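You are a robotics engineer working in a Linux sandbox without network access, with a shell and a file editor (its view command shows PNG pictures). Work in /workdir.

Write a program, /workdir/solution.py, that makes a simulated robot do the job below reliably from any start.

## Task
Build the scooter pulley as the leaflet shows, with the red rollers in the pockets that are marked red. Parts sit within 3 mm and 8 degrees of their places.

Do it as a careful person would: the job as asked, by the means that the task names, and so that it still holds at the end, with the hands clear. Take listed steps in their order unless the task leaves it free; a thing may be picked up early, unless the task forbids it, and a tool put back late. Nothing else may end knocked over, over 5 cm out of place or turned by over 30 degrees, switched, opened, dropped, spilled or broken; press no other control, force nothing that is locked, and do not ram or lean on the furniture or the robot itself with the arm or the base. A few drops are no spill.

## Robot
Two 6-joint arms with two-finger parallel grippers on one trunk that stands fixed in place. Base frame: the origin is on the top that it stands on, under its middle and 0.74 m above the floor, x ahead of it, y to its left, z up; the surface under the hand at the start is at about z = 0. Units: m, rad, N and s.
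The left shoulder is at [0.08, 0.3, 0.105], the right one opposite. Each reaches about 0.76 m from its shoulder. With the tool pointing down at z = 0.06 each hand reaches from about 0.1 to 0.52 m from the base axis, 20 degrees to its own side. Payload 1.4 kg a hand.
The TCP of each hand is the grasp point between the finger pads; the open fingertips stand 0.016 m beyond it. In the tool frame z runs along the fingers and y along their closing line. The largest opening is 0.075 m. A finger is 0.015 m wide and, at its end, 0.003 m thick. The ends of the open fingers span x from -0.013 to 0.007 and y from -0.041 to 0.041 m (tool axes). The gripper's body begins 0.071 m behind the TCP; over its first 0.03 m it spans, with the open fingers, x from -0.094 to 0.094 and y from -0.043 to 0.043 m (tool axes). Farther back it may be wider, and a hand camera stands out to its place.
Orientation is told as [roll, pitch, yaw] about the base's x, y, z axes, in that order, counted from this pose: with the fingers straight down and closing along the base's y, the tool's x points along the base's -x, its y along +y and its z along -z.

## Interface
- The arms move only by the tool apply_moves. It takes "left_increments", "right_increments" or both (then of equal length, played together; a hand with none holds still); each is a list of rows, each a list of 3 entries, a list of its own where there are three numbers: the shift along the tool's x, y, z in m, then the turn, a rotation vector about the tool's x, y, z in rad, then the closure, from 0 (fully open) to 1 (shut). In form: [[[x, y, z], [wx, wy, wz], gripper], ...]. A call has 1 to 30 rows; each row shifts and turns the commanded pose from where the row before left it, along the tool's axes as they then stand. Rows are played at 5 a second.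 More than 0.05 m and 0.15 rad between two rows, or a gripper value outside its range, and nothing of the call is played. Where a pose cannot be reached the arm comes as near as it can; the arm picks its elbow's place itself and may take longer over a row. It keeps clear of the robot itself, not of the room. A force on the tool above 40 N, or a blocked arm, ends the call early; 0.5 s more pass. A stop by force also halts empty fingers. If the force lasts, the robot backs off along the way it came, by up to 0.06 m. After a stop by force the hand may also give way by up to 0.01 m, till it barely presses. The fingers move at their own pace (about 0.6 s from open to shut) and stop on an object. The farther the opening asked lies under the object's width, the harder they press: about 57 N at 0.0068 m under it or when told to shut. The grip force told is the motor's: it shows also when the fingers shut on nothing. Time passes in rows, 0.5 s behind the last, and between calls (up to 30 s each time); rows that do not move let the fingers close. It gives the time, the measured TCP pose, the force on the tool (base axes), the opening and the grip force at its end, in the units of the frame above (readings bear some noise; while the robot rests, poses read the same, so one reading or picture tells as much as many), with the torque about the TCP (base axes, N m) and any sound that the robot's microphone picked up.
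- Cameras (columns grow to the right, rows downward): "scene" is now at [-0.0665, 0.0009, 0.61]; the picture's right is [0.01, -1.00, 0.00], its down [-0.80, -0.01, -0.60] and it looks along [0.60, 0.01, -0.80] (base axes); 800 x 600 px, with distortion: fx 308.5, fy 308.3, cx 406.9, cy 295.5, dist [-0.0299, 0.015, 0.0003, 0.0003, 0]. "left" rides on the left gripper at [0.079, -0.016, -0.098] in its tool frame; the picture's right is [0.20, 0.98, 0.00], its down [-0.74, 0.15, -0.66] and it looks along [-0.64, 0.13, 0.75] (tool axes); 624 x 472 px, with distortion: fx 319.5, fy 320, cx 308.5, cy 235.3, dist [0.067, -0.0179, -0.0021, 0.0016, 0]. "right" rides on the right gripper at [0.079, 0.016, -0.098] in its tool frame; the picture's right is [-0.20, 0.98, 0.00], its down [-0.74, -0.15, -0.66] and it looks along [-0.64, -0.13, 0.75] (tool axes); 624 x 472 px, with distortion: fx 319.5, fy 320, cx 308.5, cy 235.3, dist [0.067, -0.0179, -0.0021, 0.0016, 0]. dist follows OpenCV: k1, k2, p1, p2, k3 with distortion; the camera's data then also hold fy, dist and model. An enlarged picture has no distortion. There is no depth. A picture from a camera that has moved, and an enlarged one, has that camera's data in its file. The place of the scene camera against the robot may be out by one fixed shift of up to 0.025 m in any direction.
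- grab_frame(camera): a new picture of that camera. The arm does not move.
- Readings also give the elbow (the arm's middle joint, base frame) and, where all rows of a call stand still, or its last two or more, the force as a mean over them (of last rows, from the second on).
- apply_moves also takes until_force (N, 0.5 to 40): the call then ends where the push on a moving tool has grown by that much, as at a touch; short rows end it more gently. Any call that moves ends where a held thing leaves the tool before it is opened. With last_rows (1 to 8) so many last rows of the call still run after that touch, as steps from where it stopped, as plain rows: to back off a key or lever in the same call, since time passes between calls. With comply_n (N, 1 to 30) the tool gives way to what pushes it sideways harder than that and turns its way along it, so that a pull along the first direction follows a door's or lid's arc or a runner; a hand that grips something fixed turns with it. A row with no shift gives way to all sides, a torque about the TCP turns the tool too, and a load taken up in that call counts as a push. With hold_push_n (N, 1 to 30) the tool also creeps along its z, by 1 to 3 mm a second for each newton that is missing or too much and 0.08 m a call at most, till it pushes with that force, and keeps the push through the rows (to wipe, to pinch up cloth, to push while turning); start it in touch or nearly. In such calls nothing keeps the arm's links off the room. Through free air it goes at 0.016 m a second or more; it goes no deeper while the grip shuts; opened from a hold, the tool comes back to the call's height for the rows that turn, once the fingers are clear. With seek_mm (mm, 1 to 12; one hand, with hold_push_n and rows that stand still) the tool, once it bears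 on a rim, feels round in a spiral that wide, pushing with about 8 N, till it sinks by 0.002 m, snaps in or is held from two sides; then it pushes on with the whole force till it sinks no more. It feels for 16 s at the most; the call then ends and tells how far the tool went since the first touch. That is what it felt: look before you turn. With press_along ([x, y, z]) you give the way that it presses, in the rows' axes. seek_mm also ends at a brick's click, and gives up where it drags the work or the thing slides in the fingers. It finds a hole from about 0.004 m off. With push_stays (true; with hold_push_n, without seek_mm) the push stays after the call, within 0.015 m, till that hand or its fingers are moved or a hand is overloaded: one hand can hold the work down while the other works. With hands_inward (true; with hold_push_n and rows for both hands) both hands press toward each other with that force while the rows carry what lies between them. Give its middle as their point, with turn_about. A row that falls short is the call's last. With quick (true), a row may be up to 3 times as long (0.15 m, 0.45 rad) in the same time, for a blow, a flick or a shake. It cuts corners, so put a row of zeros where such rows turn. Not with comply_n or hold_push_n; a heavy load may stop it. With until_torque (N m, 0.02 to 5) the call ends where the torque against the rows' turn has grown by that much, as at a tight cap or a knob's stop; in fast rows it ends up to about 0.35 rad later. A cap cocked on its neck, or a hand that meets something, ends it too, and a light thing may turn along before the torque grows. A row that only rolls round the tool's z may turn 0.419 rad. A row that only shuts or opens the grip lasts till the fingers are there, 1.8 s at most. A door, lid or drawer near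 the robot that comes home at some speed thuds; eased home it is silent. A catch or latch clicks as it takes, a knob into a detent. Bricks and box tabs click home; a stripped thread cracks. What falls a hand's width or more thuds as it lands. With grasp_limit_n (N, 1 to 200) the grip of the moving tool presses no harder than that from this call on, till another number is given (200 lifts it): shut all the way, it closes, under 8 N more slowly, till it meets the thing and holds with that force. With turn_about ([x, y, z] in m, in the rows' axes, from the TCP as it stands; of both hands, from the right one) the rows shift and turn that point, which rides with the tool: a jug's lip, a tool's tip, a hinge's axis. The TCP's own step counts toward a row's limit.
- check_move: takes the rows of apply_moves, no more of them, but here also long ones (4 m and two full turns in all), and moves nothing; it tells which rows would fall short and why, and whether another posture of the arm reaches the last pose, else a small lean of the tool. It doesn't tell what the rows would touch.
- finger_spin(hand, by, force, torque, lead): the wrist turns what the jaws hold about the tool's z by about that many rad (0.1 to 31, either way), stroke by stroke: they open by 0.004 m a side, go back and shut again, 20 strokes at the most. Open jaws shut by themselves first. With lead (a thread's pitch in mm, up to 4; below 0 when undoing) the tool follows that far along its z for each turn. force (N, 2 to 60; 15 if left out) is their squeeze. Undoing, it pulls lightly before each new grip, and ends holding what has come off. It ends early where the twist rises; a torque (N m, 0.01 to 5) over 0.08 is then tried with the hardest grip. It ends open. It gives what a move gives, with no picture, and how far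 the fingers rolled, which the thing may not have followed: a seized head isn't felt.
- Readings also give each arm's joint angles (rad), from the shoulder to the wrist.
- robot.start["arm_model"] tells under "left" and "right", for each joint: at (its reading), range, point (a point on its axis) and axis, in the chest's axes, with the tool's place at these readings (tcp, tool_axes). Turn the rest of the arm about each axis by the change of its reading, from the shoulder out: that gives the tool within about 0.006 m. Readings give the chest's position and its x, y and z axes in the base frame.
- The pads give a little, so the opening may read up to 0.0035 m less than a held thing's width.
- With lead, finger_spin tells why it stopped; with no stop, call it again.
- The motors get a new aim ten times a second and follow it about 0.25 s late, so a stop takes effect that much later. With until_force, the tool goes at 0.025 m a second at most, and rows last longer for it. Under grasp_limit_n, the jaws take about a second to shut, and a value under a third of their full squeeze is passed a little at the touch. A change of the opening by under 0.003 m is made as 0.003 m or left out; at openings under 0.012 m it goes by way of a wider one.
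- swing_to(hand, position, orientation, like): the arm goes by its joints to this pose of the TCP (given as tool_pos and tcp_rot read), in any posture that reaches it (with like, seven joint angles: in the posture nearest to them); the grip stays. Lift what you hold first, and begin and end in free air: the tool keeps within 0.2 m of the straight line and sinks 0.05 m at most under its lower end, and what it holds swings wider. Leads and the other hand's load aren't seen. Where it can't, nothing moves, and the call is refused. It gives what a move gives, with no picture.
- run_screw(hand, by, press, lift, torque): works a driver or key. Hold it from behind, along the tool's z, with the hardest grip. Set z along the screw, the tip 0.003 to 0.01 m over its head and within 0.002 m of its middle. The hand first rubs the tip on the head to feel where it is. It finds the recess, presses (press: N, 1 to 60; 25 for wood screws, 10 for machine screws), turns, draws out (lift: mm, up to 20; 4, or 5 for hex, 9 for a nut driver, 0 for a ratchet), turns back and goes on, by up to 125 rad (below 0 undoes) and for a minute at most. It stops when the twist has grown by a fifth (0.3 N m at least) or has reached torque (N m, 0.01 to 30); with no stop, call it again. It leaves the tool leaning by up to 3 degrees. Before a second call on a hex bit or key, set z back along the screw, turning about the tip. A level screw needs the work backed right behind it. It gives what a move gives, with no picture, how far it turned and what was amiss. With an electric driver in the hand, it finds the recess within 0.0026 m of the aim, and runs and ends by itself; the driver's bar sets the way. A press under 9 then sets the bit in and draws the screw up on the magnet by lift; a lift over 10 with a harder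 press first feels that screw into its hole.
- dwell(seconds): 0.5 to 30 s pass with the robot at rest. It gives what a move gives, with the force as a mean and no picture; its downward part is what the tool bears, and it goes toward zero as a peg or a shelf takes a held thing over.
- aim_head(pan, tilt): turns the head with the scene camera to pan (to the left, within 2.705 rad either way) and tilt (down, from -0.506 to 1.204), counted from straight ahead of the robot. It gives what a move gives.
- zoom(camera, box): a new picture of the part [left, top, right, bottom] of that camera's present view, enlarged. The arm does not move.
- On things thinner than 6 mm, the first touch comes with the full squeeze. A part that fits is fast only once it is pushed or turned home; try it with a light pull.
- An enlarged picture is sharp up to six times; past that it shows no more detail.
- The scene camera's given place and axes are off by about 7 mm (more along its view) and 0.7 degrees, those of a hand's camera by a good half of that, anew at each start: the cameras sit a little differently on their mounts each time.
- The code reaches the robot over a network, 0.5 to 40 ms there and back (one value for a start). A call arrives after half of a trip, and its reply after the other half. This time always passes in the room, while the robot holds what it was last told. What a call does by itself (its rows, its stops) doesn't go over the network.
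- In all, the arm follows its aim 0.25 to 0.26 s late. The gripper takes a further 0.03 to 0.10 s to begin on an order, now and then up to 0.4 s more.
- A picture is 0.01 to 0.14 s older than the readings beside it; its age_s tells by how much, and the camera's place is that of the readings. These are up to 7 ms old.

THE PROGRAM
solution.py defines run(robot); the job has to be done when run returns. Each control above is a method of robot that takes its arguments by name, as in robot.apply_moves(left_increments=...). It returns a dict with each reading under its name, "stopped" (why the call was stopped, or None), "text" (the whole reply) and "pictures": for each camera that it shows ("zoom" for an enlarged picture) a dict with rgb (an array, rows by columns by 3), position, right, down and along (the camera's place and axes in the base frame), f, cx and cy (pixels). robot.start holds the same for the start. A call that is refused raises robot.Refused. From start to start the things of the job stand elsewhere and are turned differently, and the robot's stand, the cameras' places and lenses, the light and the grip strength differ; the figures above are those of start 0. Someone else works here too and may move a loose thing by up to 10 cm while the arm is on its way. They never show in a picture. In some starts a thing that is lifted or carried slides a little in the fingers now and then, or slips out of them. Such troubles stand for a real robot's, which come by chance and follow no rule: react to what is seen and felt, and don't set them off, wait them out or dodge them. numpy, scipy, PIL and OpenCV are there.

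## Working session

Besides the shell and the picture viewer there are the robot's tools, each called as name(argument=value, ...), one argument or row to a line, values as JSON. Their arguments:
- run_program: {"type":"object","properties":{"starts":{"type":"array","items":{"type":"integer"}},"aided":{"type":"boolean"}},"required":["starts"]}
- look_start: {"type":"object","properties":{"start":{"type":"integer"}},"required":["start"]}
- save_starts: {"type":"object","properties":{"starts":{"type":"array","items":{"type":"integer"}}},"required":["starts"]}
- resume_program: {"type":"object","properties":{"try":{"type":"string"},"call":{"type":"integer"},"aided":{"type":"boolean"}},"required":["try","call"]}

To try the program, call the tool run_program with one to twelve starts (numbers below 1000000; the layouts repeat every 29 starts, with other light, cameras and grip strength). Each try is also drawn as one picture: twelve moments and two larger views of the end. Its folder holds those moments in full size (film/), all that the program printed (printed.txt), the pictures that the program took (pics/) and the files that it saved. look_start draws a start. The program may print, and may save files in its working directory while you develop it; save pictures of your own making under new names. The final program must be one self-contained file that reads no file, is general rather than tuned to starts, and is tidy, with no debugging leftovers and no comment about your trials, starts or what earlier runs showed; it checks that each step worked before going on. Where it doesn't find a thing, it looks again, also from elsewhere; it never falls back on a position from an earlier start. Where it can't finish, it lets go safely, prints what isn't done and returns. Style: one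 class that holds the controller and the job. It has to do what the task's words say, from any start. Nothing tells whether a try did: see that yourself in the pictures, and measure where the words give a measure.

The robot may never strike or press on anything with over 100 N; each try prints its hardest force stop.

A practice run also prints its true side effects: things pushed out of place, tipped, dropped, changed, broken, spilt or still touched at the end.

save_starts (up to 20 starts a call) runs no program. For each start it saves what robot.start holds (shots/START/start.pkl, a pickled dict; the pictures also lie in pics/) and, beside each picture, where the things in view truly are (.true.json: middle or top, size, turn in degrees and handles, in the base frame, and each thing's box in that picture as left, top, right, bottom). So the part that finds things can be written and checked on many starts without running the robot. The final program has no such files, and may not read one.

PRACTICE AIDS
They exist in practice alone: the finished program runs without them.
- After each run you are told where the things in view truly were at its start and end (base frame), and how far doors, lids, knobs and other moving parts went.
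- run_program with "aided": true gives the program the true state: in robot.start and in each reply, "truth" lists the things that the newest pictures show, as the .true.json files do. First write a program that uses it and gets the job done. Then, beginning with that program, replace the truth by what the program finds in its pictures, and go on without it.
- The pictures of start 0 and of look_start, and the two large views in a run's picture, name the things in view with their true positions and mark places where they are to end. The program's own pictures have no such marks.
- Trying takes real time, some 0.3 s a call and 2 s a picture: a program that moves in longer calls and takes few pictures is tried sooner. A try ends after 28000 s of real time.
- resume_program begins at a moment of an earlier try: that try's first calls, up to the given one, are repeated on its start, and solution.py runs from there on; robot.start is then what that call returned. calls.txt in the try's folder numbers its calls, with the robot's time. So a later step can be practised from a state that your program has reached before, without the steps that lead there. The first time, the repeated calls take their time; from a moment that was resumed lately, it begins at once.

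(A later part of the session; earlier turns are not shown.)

```bash
cd /workdir && cat src/25_parts.py src/40_finding.py
```

```text
# ---------------------------------------------------------------- the things of the job (sizes in mm)

def sheave_shape(marked=()):
    """Pockets lie at multiples of 60 degrees, posts at 30, 150 and 270 degrees."""
    half, top = 7.62, 22.09
    corner = np.array([46.9, half, top])
    wedge = np.array([corner, [half * np.sqrt(3), half, top], rz(np.pi / 3) @ (corner * [1, -1, 1])])
    sector = joined(path(wedge), strip(wedge, wedge * [1, 1, 0.2]), fan(np.r_[wedge[1:2], arc(47.63, top, 0.16, 0.887, 4)]),
                    path([[28.95, -half, 10.48], [28.95, half, 10.48]]))
    post = moved(pose(rz(np.pi / 6)), block((38, 49.65), (-1.83, 1.83), (top, 43)))
    mark = path([[46.98, -6.87, 24.41], [52, -6.87, 24.41], [52, 6.87, 24.41], [46.98, 6.87, 24.41]], True)
    rim = []
    for k in range(6):
        start, end = 0.166 * (k in marked), np.pi / 3 - 0.166 * ((k + 1) % 6 in marked)
        piece = [path(arc(r, 23.74, start, end, 12)) for r in (47.63, 51.8)] + [mark] * (k in marked)
        rim.append(moved(pose(rz(k * np.pi / 3)), joined(*piece)))
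    wall = turned([(51.8, 4), (51.8, 23.74), (47.63, 23.74), (47.63, top)])
    hub = joined(turned([(16.1, 4), (16.1, 26.3), (15.44, 27.16), (12.37, 27.16), (12.37, 4)], 16),
                 circles((15.44, 27.16), (12.37, 27.16)))
    return in_metres(joined(around(sector, 6), around(post, 3), wall, hub, *rim))


def roller_shape(bore):
    profile = [(0, -7), (8.25, -7), (9, -6.25), (9, 6.25), (8.25, 7), (0, 7)]
    core = circles(*[(radius, z) for radius in (bore, 5.65) for z in (-7, 7)])
    return in_metres(joined(turned(profile, 16), core, shape(barrels=[profile])))


def boss_shape():
    top = [(12, 12.8), (11.05, 14), (8.03, 14), (7.45, 13.4)]
    profile = [(r, -z) for r, z in top[::-1]] + top
    return in_metres(joined(turned(profile + profile[:1], 16), circles(*profile), shape(barrels=[profile[3:5]])))


def plate_shape():
    radius, half, root = 45.73, 5.57, 33.4
    start = np.arcsin(half / radius)
    low = np.r_[[[radius * np.cos(start), -half, 0], [root, -half, 0], [root, half, 0]],
                arc(radius, 0, start, 2 * np.pi / 3 - start, 24)]
    high = low + [0, 0, 3]
    coarse = np.r_[0:3, 3:28:4]
    following = [rz(2 * np.pi / 3) @ high[1]]
    third = joined(path(low), path(high), strip(low[coarse], high[coarse]),
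                   fan(np.r_[[[0, 0, 3]], high[1:3], following]), fan(np.r_[high[coarse[2:]], following]))
    hub = [(12.92, 3), (12.92, 14.2), (12.03, 14.9), (7.26, 14.9), (7.26, 0)]
    return in_metres(joined(around(third, 3), turned(hub, 16), circles(hub[0], hub[2], hub[3]), shape(barrels=[hub[:2]])))


def shoe_shape():
    """The opening faces +x, and the narrower foot is at the bottom."""
    pieces = []
    for half, bottom, top in ((7.94, -2.5, 7.45), (5, -7.45, -2.5)):
        side = np.array([[-6.45, half, bottom], [6.45, half, bottom], [6.45, 2.5, bottom], [-3, 2.5, bottom]])
        low = np.r_[side, side[::-1] * [1, -1, 1]]
        high = low + [0, 0, top - bottom]
        pieces += [path(low, True), shape(lines=np.stack([low, high], 1))] + [path(high, True)] * (top > 0)
        pieces += [block(x, y, (bottom, top), lined=False) for x, y in
                   (((-6.45, -3), (-half, half)), ((-3, 6.45), (2.5, half)), ((-3, 6.45), (-half, -2.5)))]
    return in_metres(joined(*pieces))


def fingers_shape(gap):
    """Both fingers in the tool's frame, at a gap given in metres."""
    corners = np.array([[2, -0.2, 16], [-11.2, 0.05, 15.5], [-46.7, 1.55, -26], [2.2, 1.77, -33],
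                        [2, 2.84, 16], [2.1, 7.57, -11.2], [2.2, 16.4, -33]]) + [0, 500 * gap, 0]
    pieces = []
    for side in (1, -1):
        tip, heel, back, root, outer_tip, knee, outer_root = corners * [1, side, 1]
        pieces += [path([root, tip, heel, back]), path([tip, outer_tip, knee, outer_root]), fan([root, tip, heel, back]),
                   fan([root, tip, outer_tip, knee, outer_root]), fan([back, heel, outer_tip, knee, outer_root])]
    return in_metres(joined(*pieces, block((-95, 8), (-62, 62), (-110, -40), lined=False)))


BOARD_HALF = np.array([0.36, 0.14])
BOARD = path(BOARD_HALF[[0, 1, 1]] * [[-1, -1, 0], [1, -1, 0], [1, 1, 0], [-1, 1, 0]], True)
LEAFLET = in_metres(path([[-210, -96, 0], [210, -96, 0], [210, 52, 265], [-210, 52, 265]], True))


def spins(count, flips=1):
    return np.array([pose(rz(2 * np.pi * k / count) @ rx(np.pi * j)) for j in range(flips) for k in range(count)])


def rest(R, height, turns):
    """A way to lie on a level: the part's axes, the height of its origin and the yaws that look different."""
    return Record(R=R, height=height / 1000, yaws=np.radians(turns))


ROLLER_RESTS = [rest(rx(np.pi / 2), 9, range(0, 180, 15)), rest(np.eye(3), 7, [0])]
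SHOE_RESTS = [rest(R, height, range(0, 360, 15)) for R, height in (
    (np.eye(3), 7.5), (ry(np.pi / 2), 6.5), (ry(-np.pi / 2), 6.5), (rx(np.pi / 2), 8), (rx(-np.pi / 2), 8), (rx(np.pi), 7.5))]

# alike: the turns that leave the part as it is; size: the radius of a ball round it;
# enough: the quality at which a fit is believed; spans: the lines along which fingers can hold it, with its width there.
X, Y, Z = np.eye(3)
BOSS = Record(name="boss", count=1, shape=boss_shape(), colour=None, alike=spins(24, 2), size=0.018, enough=0.5,
              rests=[rest(np.eye(3), 14, [0]), rest(rx(np.pi / 2), 12, range(0, 180, 12))], spans=[(X, 24), (Z, 28)])
RED = Record(name="red roller", count=3, shape=roller_shape(2.1), colour="red", alike=spins(36, 2), size=0.011, enough=0.3,
             rests=ROLLER_RESTS, spans=[(X, 18), (Z, 14)])
YELLOW = Record(**{**vars(RED), "name": "yellow roller", "shape": roller_shape(4.3), "colour": "yellow"})
PLATE = Record(name="ramp plate", count=1, shape=plate_shape(), colour=None, alike=spins(3), size=0.046, enough=0.45,
               rests=[rest(np.eye(3), height, range(0, 120, 6)) for height in (7, 0)],
               spans=[(line, 26) for line in arc(1, 0, 0, np.pi / 4, 3)] + [(Z, 3)])
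SHOE = Record(name="guide shoe", count=3, shape=shoe_shape(), colour="blue", alike=spins(1), size=0.012, enough=0.3,
              rests=SHOE_RESTS, spans=[(X, 13), (Y, 16), (Z, 15)])
KINDS = (BOSS, RED, YELLOW, PLATE, SHOE)


# ---------------------------------------------------------------- finding things in a picture
# view.camera is the camera's pose in the room, view.screens are the faces known to stand in the way,
# view.changes is a mask, where there is one, of what is new in the scene.

FLATTERY = 0.12  # what the pulley's own edges add to the quality of a grey part that is fitted on it


def behind(view, faces):
    """The view with more faces (camera's axes) in its way."""
    return Record(**{**vars(view), "screens": np.r_[view.screens, faces]})


def colour_mask(view, colour, distance):
    """The pixels of a colour; a roller's brass core and its pale glint, at that distance, are filled in."""
    if colour not in view.slopes:
        r, g, b = np.moveaxis(np.log(cv2.GaussianBlur(view.rgb.astype(np.float32), (0, 0), 0.7) + 10), -1, 0)
        gaps = np.ones((2 * int(0.0045 * view.f[0] / distance) + 1,) * 2, np.uint8)
        if colour == "red":
            mask = (r - g > 0.62) & (g - b < 0.55 * (r - g))
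            mask = cv2.morphologyEx(mask.astype(np.uint8), cv2.MORPH_CLOSE, gaps) & (r - b > 0.35)
        elif colour == "yellow":
            mask = (g - b > 0.78) & (r - g < 0.45 * (g - b))
            mask = cv2.morphologyEx(mask.astype(np.uint8), cv2.MORPH_CLOSE, gaps) & (g - b > 0.4)
        else:
            mask = (b - r > 0.42) & (b - g > 0.2)
        view.slopes[colour] = mask.astype(np.uint8)
    return view.slopes[colour]


def painted(view, faces):
    """The pixels that faces, given in the camera's axes, cover."""
    mask = np.zeros(view.rgb.shape[:2], np.uint8)
    corners = np.round(16 * project(view, faces[(faces[:, :, 2] > 0.005).all(1)])).astype(np.int32)
    for triangle in corners:
        cv2.fillConvexPoly(mask, triangle, 1, shift=4)
    return mask


def colour_match(view, kind, T):
    """How well, from 0 to 1, a part at T (camera's axes) and the patch of its colour cover each other."""
    body = painted(view, apply(T, kind.shape.faces))
    near = cv2.dilate(body, np.ones((3, 3), np.uint8), iterations=int(0.003 * view.f[0] / T[2, 3]) + 1)
    rows, columns = np.nonzero(near)
    pick = slice(None, None, len(rows) // 1500 + 1)
    rows, columns = rows[pick], columns[pick]
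    if len(rows) < 10:
        return 0.0
    coloured, covered = colour_mask(view, kind.colour, T[2, 3])[rows, columns] > 0, body[rows, columns] > 0
    sight, rgb = unit(rays(view, np.c_[columns, rows])), view.rgb[rows, columns] + 10.0
    maybe_hidden, surely_hidden = (hidden(sight * (np.linalg.norm(T[:3, 3]) - share * kind.size), view.screens)
                                   for share in (0.3, 1.1))
    if kind is SHOE:  # its faces may look pale, and a post may stand in its slot
        coloured |= covered & (rgb[:, 2] > 1.1 * rgb[:, 0])
        maybe_hidden |= nearness(sight, view.screens) > nearness(sight, apply(T, kind.shape.faces))
    washed_out = (kind is YELLOW) & (rgb[:, 1] > 240)
    shown = coloured | ~maybe_hidden & ~washed_out & (rgb.max(1) > 50)
    return ((coloured & covered) * (1 - 0.5 * surely_hidden)).sum() / max(((coloured | covered) & shown).sum(), 1)


def level_prior(T, shift=0.01, height=0.002, tilt=0.01, yaw=0.3):
    """Information, for nudges of T (room's axes), that it stays on its level."""
    turn = np.kron(np.eye(2), T[:3, :3])
    return turn.T @ loose([shift, shift, height], [tilt, tilt, yaw]) @ turn


def level_search(view, s, T, reach, step, grid=0.0007):
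    """Shifts a shape on its level (room's axes), up to reach each way: the best score and its pose."""
    into = inv(view.camera)
    points, along = seen_outline(view, s, into @ T, view.screens, step)
    if len(points) < 12:
        return 0.0, T
    scale = view.f[0] / (into @ T)[2, 3]
    grid = max(1.2 / scale, grid)
    line = np.arange(-reach, reach + grid / 2, grid)
    shifts = np.stack(np.meshgrid(line, line, [0]), -1).reshape(-1, 3)
    pixels, normals = pixels_and_normals(view, into @ T, points, along)
    flow = np.stack([project(view, apply(into @ shifted(T, d), points)) - pixels for d in 1e-3 * np.eye(3)], 1) / 1e-3
    score = edge_score(view, grid * scale, pixels[:, None] + shifts @ flow, normals)
    return float(score.max()), shifted(T, shifts[np.argmax(score)])


def fit_in_room(view, s, T, prior, coarse=0.0012):
    """fit_pose for a pose in the room's axes; the result also holds the pose in the camera's axes."""
    seen = inv(view.camera) @ T
    step = max(0.0008, 1.5 * seen[2, 3] / view.f[0])
    fit = fit_pose(view, s, seen, prior, view.screens, np.geomspace(coarse, 0.00022, 4 + (coarse > 0.0015)), step)
    fit.seen, fit.T = fit.T, view.camera @ fit.T
    return fit


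def best_fit(view, s, guesses, reach, keep=3, **level):
    """Fits of the guesses whose outlines suit the picture best after a search on their level."""
    step = max(0.0012, np.ptp(s.faces[..., 0]) / 30)
    ranked = sorted((level_search(view, s, T, reach, step) for T in guesses), key=lambda found: -found[0])
    return [fit_in_room(view, s, T, level_prior(T, **level), 0.0016) for _, T in ranked[:keep]]


def best_slide(view, s, T, reach):
    """A fit for a camera whose own pose is known only roughly."""
    slides = []
    for yaw in np.array([-2, -1, 0, 1, 2]) * (0.02 + reach):
        seen = inv(view.camera) @ T @ pose(rz(yaw))
        slides += [slide_search(view, s, pose(seen[:3, :3], seen[:3, 3] * (1 + more * reach)), reach, None, 0.004, 0.0012)
                   for more in (-1.6, -0.8, 0, 0.8, 1.6)]
    fits = [fit_in_room(view, s, view.camera @ seen, loose(0.02, 0.1), 0.0025)
            for seen, _ in sorted(slides, key=lambda found: -found[1])[:4]]
    return max(fits, key=lambda fit: fit.share)


def rate(view, kind, fit):
    """Gives a fit its quality: from its edges, and from its colour or else from how much of it shows and is new."""
    fit.quality = fit.share * min(fit.length / (6 * kind.size), 1)
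    if kind.colour and fit.length:
        fit.quality = np.sqrt(fit.share) * colour_match(view, kind, fit.seen) ** 2
    elif view.changes:
        body = painted(view.changes, apply(fit.seen, kind.shape.faces))
        fit.quality *= min(1.4 * (body * view.changes.mask).sum() / max(body.sum(), 1), 1)
    return fit


def favourite(fits, lead=1.1):
    """The first of the fits, unless another is better by that factor."""
    best = max(fits, key=lambda fit: fit.quality)
    return best if best.quality > lead * fits[0].quality else fits[0]


def spot(view, kind, pixel, rests, level):
    """The best fit of a part that lies, in any of its ways, on a level at about this pixel."""
    fits = []
    for way in rests:
        middle = onto_level(view, view.camera, pixel, level + way.height)[0]
        guesses = [pose(rz(yaw) @ way.R, middle) for yaw in way.yaws]
        for fit in best_fit(view, kind.shape, guesses, 0.004 if kind.colour else 0.012, height=0.002):
            rate(view, kind, fit).quality -= 0.04 * (way is not kind.rests[0])
            fits.append(fit)
    return max(fits, key=lambda fit: fit.quality)


def tumbled(view, kind, fit, pixel, level):
    """The fit, or a better one of the part lying askew on that level at about this pixel."""
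    leans = [rot(axis) for k in range(1, 6) for axis in arc(0.11 * k, 0, count=6 * k)[1:]]
    tilts = [rot(axis) for tilt in (0.17, 0.45) for axis in arc(tilt, 0, count=7)[1:]]
    for stage in range(3):
        if not 0.3 * kind.enough < fit.quality < 0.65:
            break
        R = fit.T[:3, :3]
        if kind is PLATE:
            turns = R @ spins(60)[:20, :3, :3] if stage else leans @ R
        else:
            turns = [np.eye(3), *tilts, *Rotation.random(0 if stage else 90, 0).as_matrix()] @ R
        heights = level - (kind.shape.faces @ turns[:, 2].T).min((0, 1))
        guesses = [pose(R, onto_level(view, view.camera, pixel, height)[0]) for R, height in zip(turns, heights)]
        reach = 0.004 if stage or kind.colour else 0.4 * kind.size
        fits = best_fit(view, kind.shape, guesses, reach, keep=len(guesses) // 15 + 3, height=0.002, tilt=0.2)
        fit, before = favourite([fit] + [rate(view, kind, other) for other in fits]), fit
        if fit is before:
            break
        pixel = project(view, fit.seen[:3, 3])
    return fit


def on_board(board, points, margin=0.0):
    return np.all(np.abs(apply(inv(board), points)[..., :2]) < BOARD_HALF + margin, -1)


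def board_spots(board, apart, margin=0.0):
    """The middles of cells that cover the board and a margin round it."""
    x, y = (np.linspace(-half, half, 2 * int(np.ceil(2 * half / apart)) + 1)[1::2] for half in BOARD_HALF + margin)
    return apply(board, np.stack(np.meshgrid(x, y, [0]), -1).reshape(-1, 3))


def from_above(view, image, middle, reach, grid):
    """An image as it lies on the level of middle: the cells' places and what they show."""
    line = np.arange(-reach, reach, grid)
    places = middle + np.stack(np.meshgrid(line, line, [0]), -1)[:, :, 0]
    there = apply(inv(view.camera), places)
    pixels = project(view, there)
    return places, sample(image, pixels), inside(view, pixels) & (there[..., 2] > 0.5 * np.abs(there[..., :2]).max(-1))


def peaks(places, score, apart, count):
    """The places of the highest scores that lie some cells apart."""
    top = (score == cv2.dilate(score, np.ones((2 * apart + 1,) * 2, np.uint8))) & (score > 0)
    return places[top][np.argsort(-score[top])[:count]]


def grey_discs(view, level, count):
    """Places where something grey, of the size of the sheave or the plate, has light wood round it."""
    grid = 0.004
    wood = view.rgb[..., 1].astype(np.float32) - view.rgb[..., 2]
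    places, wood, shown = from_above(view, wood, np.array([0.3, 0, level]), 0.7, grid)
    middle = cv2.filter2D(wood, -1, (lambda disc: disc / disc.sum())(cv2.circle(np.zeros((21, 21)), (10, 10), 10, 1, -1)))
    wood = cv2.blur(wood, (5, 5))
    ring = [np.roll(wood, tuple(np.round(d[:2]).astype(int)), (0, 1)) for d in arc(0.072 / grid, 0, count=12)[1:]]
    return peaks(places, (np.percentile(ring, 35, axis=0) - middle).astype(np.float32) * shown, 10, count)


def changed_pixels(before, now):
    """Where two pictures from one spot differ."""
    gain = cv2.GaussianBlur(np.log((now.rgb + np.float32(25)) / (before.rgb + np.float32(25))), (0, 0), 0.7)
    mask = (np.abs(gain - np.median(gain, (0, 1))).max(-1) > 0.13).astype(np.float32)
    return cv2.morphologyEx(mask, cv2.MORPH_CLOSE, np.ones((3, 3)))


def patches(view, size, count):
    """Places at which the view's mask has a patch of about this radius."""
    grid = 0.002
    places, mask, shown = from_above(view, view.mask, np.array([0.3, 0, BOARD_TOP + 0.015]), 0.7, grid)
    inner, outer = (cv2.GaussianBlur(mask, (0, 0), share * size / grid) for share in (0.55, 1.1))
    return peaks(places, (inner - outer - 0.1) * shown, int(size / grid), count)


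def candidates(view, kind, board, margin):
    """Pixels at which such a part may lie on the board or within a margin round it."""
    into = inv(view.camera)
    if kind is PLATE:
        places = grey_discs(view, BOARD_TOP + 0.008, 3)
    elif kind is BOSS:
        cells = board_spots(board, 0.06, margin) + kind.rests[0].height * UP
        cells = cells[inside(view, project(view, apply(into, cells)))]
        found = [level_search(view, kind.shape, pose(None, cell), 0.042, 0.003, 0.0012) for cell in cells]
        places = np.reshape([T[:3, 3] for _, T in sorted(found, key=lambda f: -f[0])], (-1, 3))
    else:
        distance = apply(into, onto_level(view, view.camera, view.size / 2, BOARD_TOP))[0, 2]
        mask = cv2.morphologyEx(colour_mask(view, kind.colour, distance), cv2.MORPH_CLOSE, np.ones((5, 5), np.uint8))
        stats = cv2.connectedComponentsWithStats(mask)[2]
        places = onto_level(view, view.camera, stats[:, :2] + (stats[:, 2:4] - 1) / 2, BOARD_TOP + 0.008)
        area = stats[:, 4] * (apply(into, places)[:, 2] / view.f[0] / kind.size) ** 2
        places = places[(area > 0.5) & (area < 5)]
    places = places[on_board(board, places, margin) & (unit(view.camera[:3, 3] - places)[:, 2] > 0.4)]
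    places = apply(into, places)
    pixels, half = project(view, places), min(kind.size, 0.02) * view.f[0] / places[:, 2:]
    return pixels[inside(view, pixels, half) & ~hidden(places, view.screens, 0.05)]


def marked_pockets(view, seen):
    """Which of the six pockets have a red mark on the rim."""
    marks = apply(seen, arc(0.0495, 0.0244, count=6)[:6])
    r, g, _ = sample(cv2.blur(np.log(view.rgb.astype(np.float32) + 10), (3, 3)), project(view, marks)[None])[0].T
    return [k for k in range(6) if r[k] - g[k] > np.min(r - g) + 0.4]


def find_board(view, sheave):
    """The board's pose; its fixture holds the sheave a little off its middle."""
    guesses = [pose(rz(yaw), sheave[:3, 3]) @ pose(None, [0, 0.02, 0]) for yaw in np.radians(np.arange(0, 360, 1.5))]
    _, T = max((level_search(view, BOARD, T, 0.005, 0.012) for T in guesses), key=lambda found: found[0])
    return fit_in_room(view, BOARD, T, level_prior(T, height=0.003), 0.006)


def find_leaflet(view, board):
    """The pose of the leaflet's stand, which is behind the board."""
    guesses = [board @ pose(rz(yaw), [x, 0.26, -BOARD_TOP]) for x in np.arange(-0.2, 0.21, 0.04) for yaw in (-0.04, 0, 0.04)]
    _, T = max((level_search(view, LEAFLET, T, 0.025, 0.01) for T in guesses), key=lambda found: found[0])
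    return fit_in_room(view, LEAFLET, T, level_prior(T, height=0.003), 0.006)
```

```bash
cd /workdir && cat src/55_grasps.py src/30_vision.py
```

```text
# ---------------------------------------------------------------- grasps and seats

FINGERTIP = np.array([-0.0046, 0, 0.0158])
PITCHES = np.radians(np.arange(-49, 50, 7))
HOVER = 0.03
CRUISE = 0.11
SKIM = 0.008
ASTRAY = 0.2
PLATE_HEIGHT = 0.0285
RAIL_HEIGHT = 0.0036
BOARD_PULL = 0.04
RELAY_COST = 4.0
NEW_ARM_COST = 1.5

# The manners of grasping. spare: how much wider than the part the fingers open to take it; press: how far they go on
# after landing; parting: how much they open to let it go; low: whether the hand lies low instead of pointing down.
FIT = Record(spare=0.012, press=0, parting=0.006, low=False)
RELAY = Record(spare=0.01, press=0, parting=0.006, low=False)
FREE = Record(spare=0.007, press=0.002, parting=0.006, low=False)
STRETCH = Record(spare=0.007, press=0.005, parting=0.008, low=True)
SCOOP = Record(spare=0.047, press=0.004, parting=0.047, low=True)


def grasp(yaw, pitch, height):
    """The tool's pose over a part's origin, with the middle of the fingertips at that height."""
    R = upright(yaw) @ ry(pitch)
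    return pose(R, height * UP - R @ FINGERTIP)


def grasps_of(kind):
    """The tool's poses in a part's frame (but for the turns that leave the part as it is), and the width held."""
    if kind is BOSS:
        return np.array([grasp(0, pitch, 0.004) for pitch in PITCHES]), 0.024
    if kind is PLATE:
        return np.array([grasp(yaw, pitch, 0.007 + 0.004 * abs(pitch))
                         for yaw in np.radians(range(0, 120, 12)) for pitch in PITCHES]), 0.026
    if kind is SHOE:
        return np.array([grasp(yaw, pitch, 0.0005 + 0.003 * abs(pitch)) for yaw in (0, np.pi) for pitch in PITCHES]), 0.016
    return np.array([pose(rx(np.pi / 2)) @ shifted(grasp(0, 0, -0.0005), [0.001, 0, 0])]), 0.014


def underside(part):
    return apply(part.T, part.kind.shape.faces)[..., 2].min()


def carrying_grasps(part):
    """Tool poses (room's axes) that take a part any way it lies, though not fit for its seat: pairs of poses and width."""
    kind, turns = part.kind, (part.T @ part.kind.alike)[:, :3, :3]
    middle = apply(part.T, 0.011 * UP * (kind is PLATE))
    ground = underside(part) + 0.003 * (kind is PLATE) + RAIL_HEIGHT * (kind.rests is ROLLER_RESTS)
    families = []
    for line, width in kind.spans:
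        lines = np.r_[turns @ line, -turns @ line]
        lines = lines[np.abs(lines[:, 2]) < 0.2]
        poses = []
        for yaw in np.unique(np.round(np.arctan2(-lines[:, 0], lines[:, 1]) / 0.03)) * 0.03:
            for pitch in np.radians(np.arange(-70, 71, 7)):
                T = shifted(grasp(yaw, pitch, 0), middle) @ pose(None, 0.003 * UP)
                corner = apply(T, FINGERTIP)[2] - 0.0066 * abs(np.sin(pitch))
                poses.append(shifted(T, max(ground + 0.002 - corner, 0) * UP))
        families += [(np.array(poses), width / 1000)] * bool(poses)
    return families


def shallower(T):
    """The way up along the faces of the fingers, for tool poses T."""
    return unit(UP - T[..., 2, 1, None] * T[..., :3, 1])


def stretching_grasps(part, bearing):
    """Tool poses (room's axes) that reach far out along a bearing: triples of poses, width and cost.

    The hand lies low, and is rolled to keep its camera off the ground; the fingertips' corners do the holding.
    With too little roll they would catch a roller's rails, and with too much they would squeeze it out.
    """
    pitch, lean, roll = np.radians(np.mgrid[-70:-39:1.5, -16:17:4, -57:58:3].reshape(3, -1))
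    poses = pose(rz(bearing), part.T[:3, 3]) @ axis_turns(1, pitch) @ axis_turns(0, lean) @ axis_turns(2, roll)
    poses = poses @ pose(upright(0)) @ pose(None, [0.002, 0, -0.0145])
    poses = poses[(np.abs(poses[:, 2, 1]) > 0.18) & (np.abs(poses[:, 2, 1]) < 0.68)]
    for line, width in part.kind.spans:
        skew = 1 - np.square((part.T @ part.kind.alike)[:, :3, :3] @ line @ poses[:, :3, 1].T).max(0)
        T, skew = poses[skew < 0.08], skew[skew < 0.08]
        slope = T[:, 2, 1]
        corner = T[:, 2] @ [0.002, 0, 0.016, 1] - np.abs(slope) * (width / 2000 + STRETCH.spare / 2 + 0.003)
        T[:, :3, 3] += shallower(T) * ((underside(part) + 0.002 - corner).clip(0) / np.sqrt(1 - slope ** 2))[:, None]
        if len(T):
            yield T, width / 1000, 20 * (slope ** 2 + skew)


def scooping_grasps(plate):
    """Tool poses (room's axes) with one finger slid under the rim of a raised plate, between its notches.

    They come in pairs of poses and lead: the tool's steeper pose short of the rim, in its own frame.
    """
    for side in (1, -1):
        toe = pose(None, FINGERTIP + [0, side * (SCOOP.spare / 2 + 0.0045), 0])
        ground = levelled(plate.T, plate.T[2, 3] - 0.006)
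        poses = [ground @ pose(rz(np.radians(sector + turn))) @ pose(ry(-pitch) @ upright(side * np.pi / 2), [-0.04, 0, 0])
                 for sector in (0, 120, 240) for turn in range(-36, 37, 6) for pitch in np.radians(range(60, 72, 2))]
        yield np.array(poses) @ inv(toe), toe @ pose(rx(-0.3 * side), [0, 0.009 * side, -0.022]) @ inv(toe)


def pinching_grasps(part):
    """Tool poses (room's axes) that take as much of a part as stands out of a tight place: pairs of poses and width."""
    corners = apply(part.T, part.kind.shape.faces)
    for yaw in np.radians(range(0, 360, 10)):
        poses = [shifted(grasp(yaw, pitch, height), part.T[:3, 3]) for height in (-0.003, 0, 0.003, 0.005) for pitch in PITCHES]
        yield np.array(poses), np.ptp(corners @ upright(yaw)[:, 1])


def board_grasps(board):
    """Tool poses (room's axes) at the near front block of the sheave's fixture, and the way to pull it.

    The hand lies low and in line with the pull, as its wrist is too soft to pull crosswise.
    """
    block = max((board @ pose(rz(turn), [0, -0.02, 0]) for turn in (np.pi / 4, 3 * np.pi / 4)), key=lambda T: T[0, 0])
    poses = [shifted(grasp(0, -pitch, 0.009), [-0.06, 0, 0]) for pitch in np.radians([45, 47])]
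    return block @ np.array(poses), -block[:3, 0]


def settling(kind, R):
    """How parts come to lie that are let go turned by R, and a cost for their tipping over and for lying amiss."""
    ups = np.concatenate([way.R[2] @ kind.alike[:, :3, :3] for way in kind.rests])
    nearest = np.argmax(R[:, 2] @ ups.T, 1)
    up = np.einsum("nij,nj->ni", R, ups[nearest])
    tip = np.arccos(np.clip(up[:, 2], -1, 1))
    amiss = np.array([1 - way.R[2] @ kind.rests[0].R[2] for way in kind.rests])[nearest // len(kind.alike)]
    return Rotation.from_rotvec(unit(np.cross(up, UP)) * tip[:, None]).as_matrix() @ R, 6 * amiss + 1000 * kind.size * tip ** 2


def standing(kind, R, spots):
    """The poses of parts that are turned by R and touch the ground at spots."""
    corners = np.unique(kind.shape.faces.reshape(-1, 3), axis=0)
    return np.array([pose(turn, spot - (corners @ turn[2]).min() * UP) for turn, spot in zip(R, spots)])


def righting_costs(kind, grasps):
    """The least cost of settling with which a part can be set down from these grasps (part's frame)."""
    back = np.swapaxes(grasps[:, :3, :3], 1, 2)
    return np.min([settling(kind, upright(0) @ ry(pitch) @ back)[1] + pitch ** 2 for pitch in PITCHES[1:-2]], 0)


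def slant(arm, T):
    """How far from straight down the hand's camera looks at the fingertips, for tool poses T."""
    return np.arccos(T[..., 2, :3] @ unit(arm.eye[:3, 3] - FINGERTIP))


def cheapest(arm, part, T, cost, width, manner, lead=np.eye(4)):
    """The plan to take a part at the cheapest of the tool poses T; an arm that is yet to be calibrated costs more."""
    best = np.unravel_index(np.argmin(cost), cost.shape)
    return Record(cost=cost[best] + NEW_ARM_COST * (not arm.calibrated), arm=arm, part=part, grasp=inv(part.T) @ T[best],
                  width=width, manner=manner, lead=lead)


def squared_up(kind, R):
    """A part's axes R in the tool's frame, once the fingers have turned its nearest span onto their closing line."""
    lines = np.concatenate([R @ kind.alike[:, :3, :3] @ line for line, _ in kind.spans])
    line = lines[np.argmax(np.abs(lines[:, 1]))]
    return rot(np.cross(line, Y) * np.sign(line[1])) @ R


def seat(kind, turn, radii, heights, slack, play, R=None):
    """A part's place in the sheave's frame, at a turn in degrees; all lengths in mm.

    radii: where the part's origin goes in and where it ends.
    heights: where it is lined up, where the seat has caught it, where it is let go and where it ends.
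    slack: the shifts outward, sideways and up and the three turns (degrees) that pass in lining it up.
    play: how far the part may be taken to lie off its end, sideways and in height, when it is looked at.
    """
    axes = pose(rz(np.radians(turn))) @ pose(None, [radii[0] / 1000, 0, 0])
    entry, caught, release, home = np.array(heights) / 1000
    return Record(kind=kind, axes=axes, T=axes @ pose(R), entry=entry, caught=caught, release=release,
                  home=axes @ pose(R, [(radii[1] - radii[0]) / 1000, 0, home]), play=np.array(play) / 1000,
                  slack=np.r_[np.array(slack[:3]) / 1000, np.radians(slack[3:])])


def seats_of(marked):
    seats = [seat(BOSS, 0, (0, 0), (43.2, 34, 28, 14), (0.7, 0.7, 9, 2, 2, 90), (0.1, 4))]
    seats += [seat(RED if k in marked else YELLOW, 60 * k, (27.5, 25.4), (33.1, 29.2, 25.2, 19), (2, 0.7, 9, 3, 90, 3),
                   (2, 1), rx(np.pi / 2)) for k in range(6)]
    seats += [seat(PLATE, 30, (0, 0), (29.5, 29.5, 29.5, 28.5), (0.35, 0.35, 1.8, 1.5, 1.5, 0.35), (2, 0.6))]
    return seats + [seat(SHOE, turn, (37.5, 40.5), (53, 36.2, 33.8, 34), (1.8, 0.7, 9, 2.5, 3, 2.5), (1, 4))
                    for turn in (30, 150, 270)]


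def off_seat(place, target, T):
    """Where a part at T (sheave's frame) is, and how it is turned from its target, in the seat's axes."""
    into = inv(place.axes)
    return np.r_[(into @ T)[:3, 3], into[:3, :3] @ rotvec(T[:3, :3] @ target[:3, :3].T)]


def seated(place, T):
    """Whether a part at T (sheave's frame) sits in its seat."""
    turn = turn_between(T @ place.kind.alike, place.home).min()
    return np.linalg.norm((T - place.home)[:3, 3].clip([-1, -1, 0])) < 0.0028 and turn < np.radians(9)


def notch_offset(plate, place):
    """How far outward, sideways and upward the plate's notch lies from where it belongs at a shoe's seat."""
    notches = apply(inv(levelled(place.home, PLATE_HEIGHT)) @ plate, arc(0.0405, 0, count=3))
    return notches[np.argmin(np.linalg.norm(notches, axis=1))]


def notch_fits(plate, place):
    outward, sideways, _ = notch_offset(plate, place)
    return outward < 0.0009 and abs(sideways) < 0.0012


def load_balls(kind, held):
    """The balls of a held part in the tool's frame."""
    if kind is PLATE:
        return carried(held, np.c_[np.r_[arc(0.041, 0, count=16), arc(0.02, 0, count=6)], np.full(24, 0.006)])
    return carried(held, [[0, 0, 0, kind.size]])


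# ---------------------------------------------------------------- pictures

def view_of(picture):
    """A picture with its lens, and the camera's pose as the robot tells it."""
    axes = np.column_stack([picture["right"], picture["down"], picture["along"]])
    told = pose(Rotation.from_matrix(axes).as_matrix(), picture["position"])
    return Record(rgb=picture["rgb"], f=np.array([picture["f"], picture.get("fy", picture["f"])]),
                  centre=np.array([picture["cx"], picture["cy"]]) - PIXEL_MIDDLE,
                  dist=np.asarray(picture.get("dist", np.zeros(5)), float),
                  size=np.array(picture["rgb"].shape[1::-1]),
                  told=told, camera=told, screens=np.zeros((0, 3, 3)), slopes={}, changes=None)


def project(view, points):
    """Pixels of points that are given in the camera's axes."""
    points = np.asarray(points, float)
    x, y = np.moveaxis(points[..., :2] / np.maximum(points[..., 2:], 1e-3), -1, 0)
    k1, k2, p1, p2, _ = view.dist
    r2 = np.minimum(x * x + y * y, 3.0)
    radial = 1 + k1 * r2 + k2 * r2 * r2
    u = x * radial + 2 * p1 * x * y + p2 * (r2 + 2 * x * x)
    v = y * radial + 2 * p2 * x * y + p1 * (r2 + 2 * y * y)
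    return np.stack([u, v], -1) * view.f + view.centre


def rays(view, pixels):
    """Directions, in the camera's axes, of the lines of sight through pixels."""
    flat = (np.reshape(pixels, (-1, 1, 2)) - view.centre) / view.f
    flat = cv2.undistortPoints(flat, np.eye(3), view.dist)[:, 0]
    return np.c_[flat, np.ones(len(flat))]


def onto_level(view, camera, pixels, z):
    """Where the lines of sight through pixels meet the level z."""
    d = rays(view, pixels) @ camera[:3, :3].T
    return camera[:3, 3] + d * ((z - camera[2, 3]) / np.minimum(d[:, 2], -1e-3))[:, None]


def inside(view, pixels, margin=0.0):
    return np.all((pixels >= margin) & (pixels <= view.size - 1 - margin), -1)


def sample(image, pixels):
    pixels = np.asarray(pixels, np.float32)
    return cv2.remap(image, pixels[..., 0], pixels[..., 1], cv2.INTER_LINEAR, borderMode=cv2.BORDER_REPLICATE)


def slopes(view, blur):
    """How brightness and two hues change along the columns and the rows, in units of the grain."""
    if blur not in view.slopes:
        r, g, b = np.moveaxis(np.log(view.rgb.astype(np.float32) + 25), -1, 0)
        image = cv2.GaussianBlur(np.dstack([(r + 2 * g + b) / 4, 0.8 * (r - b), 0.8 * (r + b - 2 * g)]), (0, 0), blur)
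        gx, gy = (cv2.Sobel(image, cv2.CV_32F, i, 1 - i) for i in (1, 0))
        grain = np.median(np.sqrt((gx[::3, ::3] ** 2 + gy[::3, ::3] ** 2).sum(-1))) + 0.02 / blur
        view.slopes[blur] = gx / grain, gy / grain
    return view.slopes[blur]


def nearness(points, faces):
    """How many times farther each point is than the first face on its line of sight; all in the camera's axes."""
    a, b, c = faces[(faces[:, :, 2] > 0.005).any(1)].transpose(1, 0, 2)
    sides = np.stack([np.cross(b, c), np.cross(c, a), np.cross(a, b)])
    volume = np.einsum("ij,ij->i", a, sides[0])
    keep = np.abs(volume) > 1e-13
    w = (sides[:, keep] / volume[keep, None]).astype(np.float32) @ points.astype(np.float32).T
    return ((w.min(0) > 0) * w.sum(0)).max(0, initial=0)


def hidden(points, faces, slack=0.0006):
    """Which points lie behind a face."""
    return nearness(points - slack * unit(points), faces) > 1


def silhouette(profile, eye):
    """The lines along which a round body turns away from the eye."""
    far, side = max(np.hypot(eye[0], eye[1]), 1e-6), np.arctan2(eye[1], eye[0])
    (r, z), (dr, dz) = profile[:-1].T, np.diff(profile, axis=0).T
    half = np.arccos(np.clip((dz * r + dr * (eye[2] - z)) / (np.maximum(dz, 1e-9) * far), -1, 1))
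    lines = []
    for a in (side + half, side - half):
        for k in range(len(half)):
            if 0 < half[k] < np.pi:
                lines.append([[[q * np.cos(a[k]), q * np.sin(a[k]), h] for q, h in profile[k:k + 2]]])
            if k and half[k] != half[k - 1]:
                lines.append(path(arc(r[k], z[k], a[k - 1], a[k], 24)).lines)
    return lines


def outline(s, eye, step):
    """Points and directions along the lines of a shape, as seen from eye; in the shape's axes."""
    lines = np.concatenate([s.lines] + [line for profile in s.barrels for line in silhouette(profile, eye)])
    along = lines[:, 1] - lines[:, 0]
    length = np.linalg.norm(along, axis=1)
    ends = np.cumsum(length)
    at = np.arange(step / 2, ends[-1], step)
    i = np.searchsorted(ends, at)
    return lines[i, 1] - along[i] * ((ends[i] - at) / length[i])[:, None], along[i] / length[i, None]


def seen_outline(view, s, T, screens, step):
    """The part of the outline that shows when the shape stands at T in the camera's axes."""
    points, along = outline(s, inv(T)[:3, 3], step)
    there = apply(T, points)
    keep = inside(view, project(view, there), 4) & (there[:, 2] > 0.02)
    keep &= np.linalg.norm(np.cross(unit(there), along @ T[:3, :3].T), axis=1) > 0.25
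    keep[keep] = ~hidden(there[keep], apply(T, s.faces))
    if screens is not None:
        keep[keep] = ~hidden(there[keep], screens)
    return points[keep], along[keep]


def pixels_and_normals(view, T, points, along):
    pixels = project(view, apply(T, points))
    tangent = unit(project(view, apply(T, points + 1e-4 * along)) - pixels)
    return pixels, np.c_[tangent[:, 1], -tangent[:, 0]]


def edge_strength(view, blur, pixels, normals):
    """How much the picture looks like an edge across the normals, in units of the grain."""
    gx, gy = (sample(g, pixels) for g in slopes(view, blur))
    nx, ny = normals[..., :1, None], normals[..., 1:, None]
    across = np.linalg.norm(gx * nx + gy * ny, axis=-1)
    lengthwise = np.linalg.norm(gx * ny - gy * nx, axis=-1)
    return np.maximum(across - lengthwise, 0)


def edge_peaks(view, blur, pixels, normals, reach):
    """Offsets of the edges along each normal, and their weights."""
    offsets = np.linspace(-reach, reach, 41)
    e = edge_strength(view, blur, pixels[:, None] + offsets[None, :, None] * normals[:, None], normals)
    left, mid, right = e[:, :-2], e[:, 1:-1], e[:, 2:]
    peak = (mid >= left) & (mid > right)
    bend = np.where(peak, 2 * mid - left - right, 1)
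    at = offsets[1:-1] + np.where(peak, (right - left) / (2 * bend), 0) * (offsets[1] - offsets[0])
    return at, peak * mid ** 2 / (mid ** 2 + 4) * np.sqrt(np.minimum(mid, 25) / 4)


def fit_pose(view, s, T, prior, screens=None, spreads=(0.0012, 0.0007, 0.0004, 0.00025), step=0.0008):
    """Moves a shape from T (camera's axes) till its lines lie on the picture's edges.

    prior is the information matrix of a nudge from T. The result holds the pose, the
    length of the outline that shows and the share of it that found an edge.
    """
    start = T
    scale = view.f[0] / T[2, 3]
    for spread in spreads:
        sigma = max(spread * scale, 0.7)
        blur = 1.0 if sigma < 2.2 else 1.6 if sigma < 5 else 3.0
        points, along = seen_outline(view, s, T, screens, step)
        if len(points) < 12:
            return Record(T=start, length=0.0, share=0.0)
        pixels, normals = pixels_and_normals(view, T, points, along)
        at, weight = edge_peaks(view, blur, pixels, normals, 3.5 * sigma)
        J = np.stack([((project(view, apply(nudge(T, d), points)) - pixels) * normals).sum(1) / 1e-5
                      for d in 1e-5 * np.eye(6)], 1)
        off, d = between(start, T), np.zeros(6)
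        for _ in range(8):
            gap = at - (J @ d)[:, None]
            w = weight * np.exp(-0.5 * (gap / sigma) ** 2)
            total = w.sum(1)
            trust = total / (total + 0.25)
            pull = (w * gap).sum(1) / (total + 1e-9)
            info = (J.T * trust) @ J / (EDGE_NOISE * sigma) ** 2
            d += np.linalg.solve(info + prior, J.T @ (trust * pull) / (EDGE_NOISE * sigma) ** 2 - prior @ (off + d))
        T = nudge(T, d)
    return Record(T=T, length=len(points) * step, share=float(trust.mean()))


def loose(shift, turn):
    """Information matrix for spreads of a shift (m) and a turn (rad); each one number or three."""
    return np.diag(1 / np.r_[np.broadcast_to(shift, 3), np.broadcast_to(turn, 3)] ** 2)


def edge_maps(view, blur):
    """For twelve directions of the normal, how edge-like each pixel is, from 0 to 1."""
    if ("maps", blur) not in view.slopes:
        gx, gy = slopes(view, blur)
        xx, xy, yy = (gx * gx).sum(-1), (gx * gy).sum(-1), (gy * gy).sum(-1)
        turns = np.arange(12) * np.pi / 12
        across = [np.sqrt(np.abs(c * c * xx + 2 * c * s * xy + s * s * yy))
                  for c, s in zip(np.cos(turns).tolist(), np.sin(turns).tolist())]
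        edges = [np.maximum(across[k] - across[k - 6], 0) for k in range(12)]
        view.slopes["maps", blur] = [np.pad((e / (e + 4))[1:-1, 1:-1], 1) for e in edges]
    return view.slopes["maps", blur]


def edge_score(view, pitch, pixels, normals):
    """Mean edge-likeness of an outline (rows) in each of many placings (columns) that lie pitch pixels apart."""
    maps = edge_maps(view, 1.0 if pitch < 1.5 else 1.6 if pitch < 3 else 3.0)
    turn = np.round(np.arctan2(normals[:, 1], normals[:, 0]) / np.pi * 12).astype(int) % 12
    return sum(sample(maps[k], pixels[turn == k]).sum(0) for k in np.unique(turn)) / len(pixels)


def slide_search(view, s, T, reach, screens=None, step=0.001, grid=0.0005):
    """Slides the outline over the picture, up to reach (m) each way: the best pose and its score."""
    points, along = seen_outline(view, s, T, screens, step)
    if len(points) < 12:
        return T, 0.0
    scale = view.f[0] / T[2, 3]
    pixels, normals = pixels_and_normals(view, T, points, along)
    pitch = max(grid * scale, 1.0)
    line = np.arange(-reach * scale, reach * scale + pitch, pitch)
    shifts = np.stack(np.meshgrid(line, line), -1).reshape(-1, 2)
    score = edge_score(view, pitch, pixels[:, None] + shifts[None], normals)
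    sight = unit(rays(view, project(view, T[:3, 3]) + shifts[np.argmax(score)])[0])
    return pose(T[:3, :3], sight * np.linalg.norm(T[:3, 3])), float(score.max())
```

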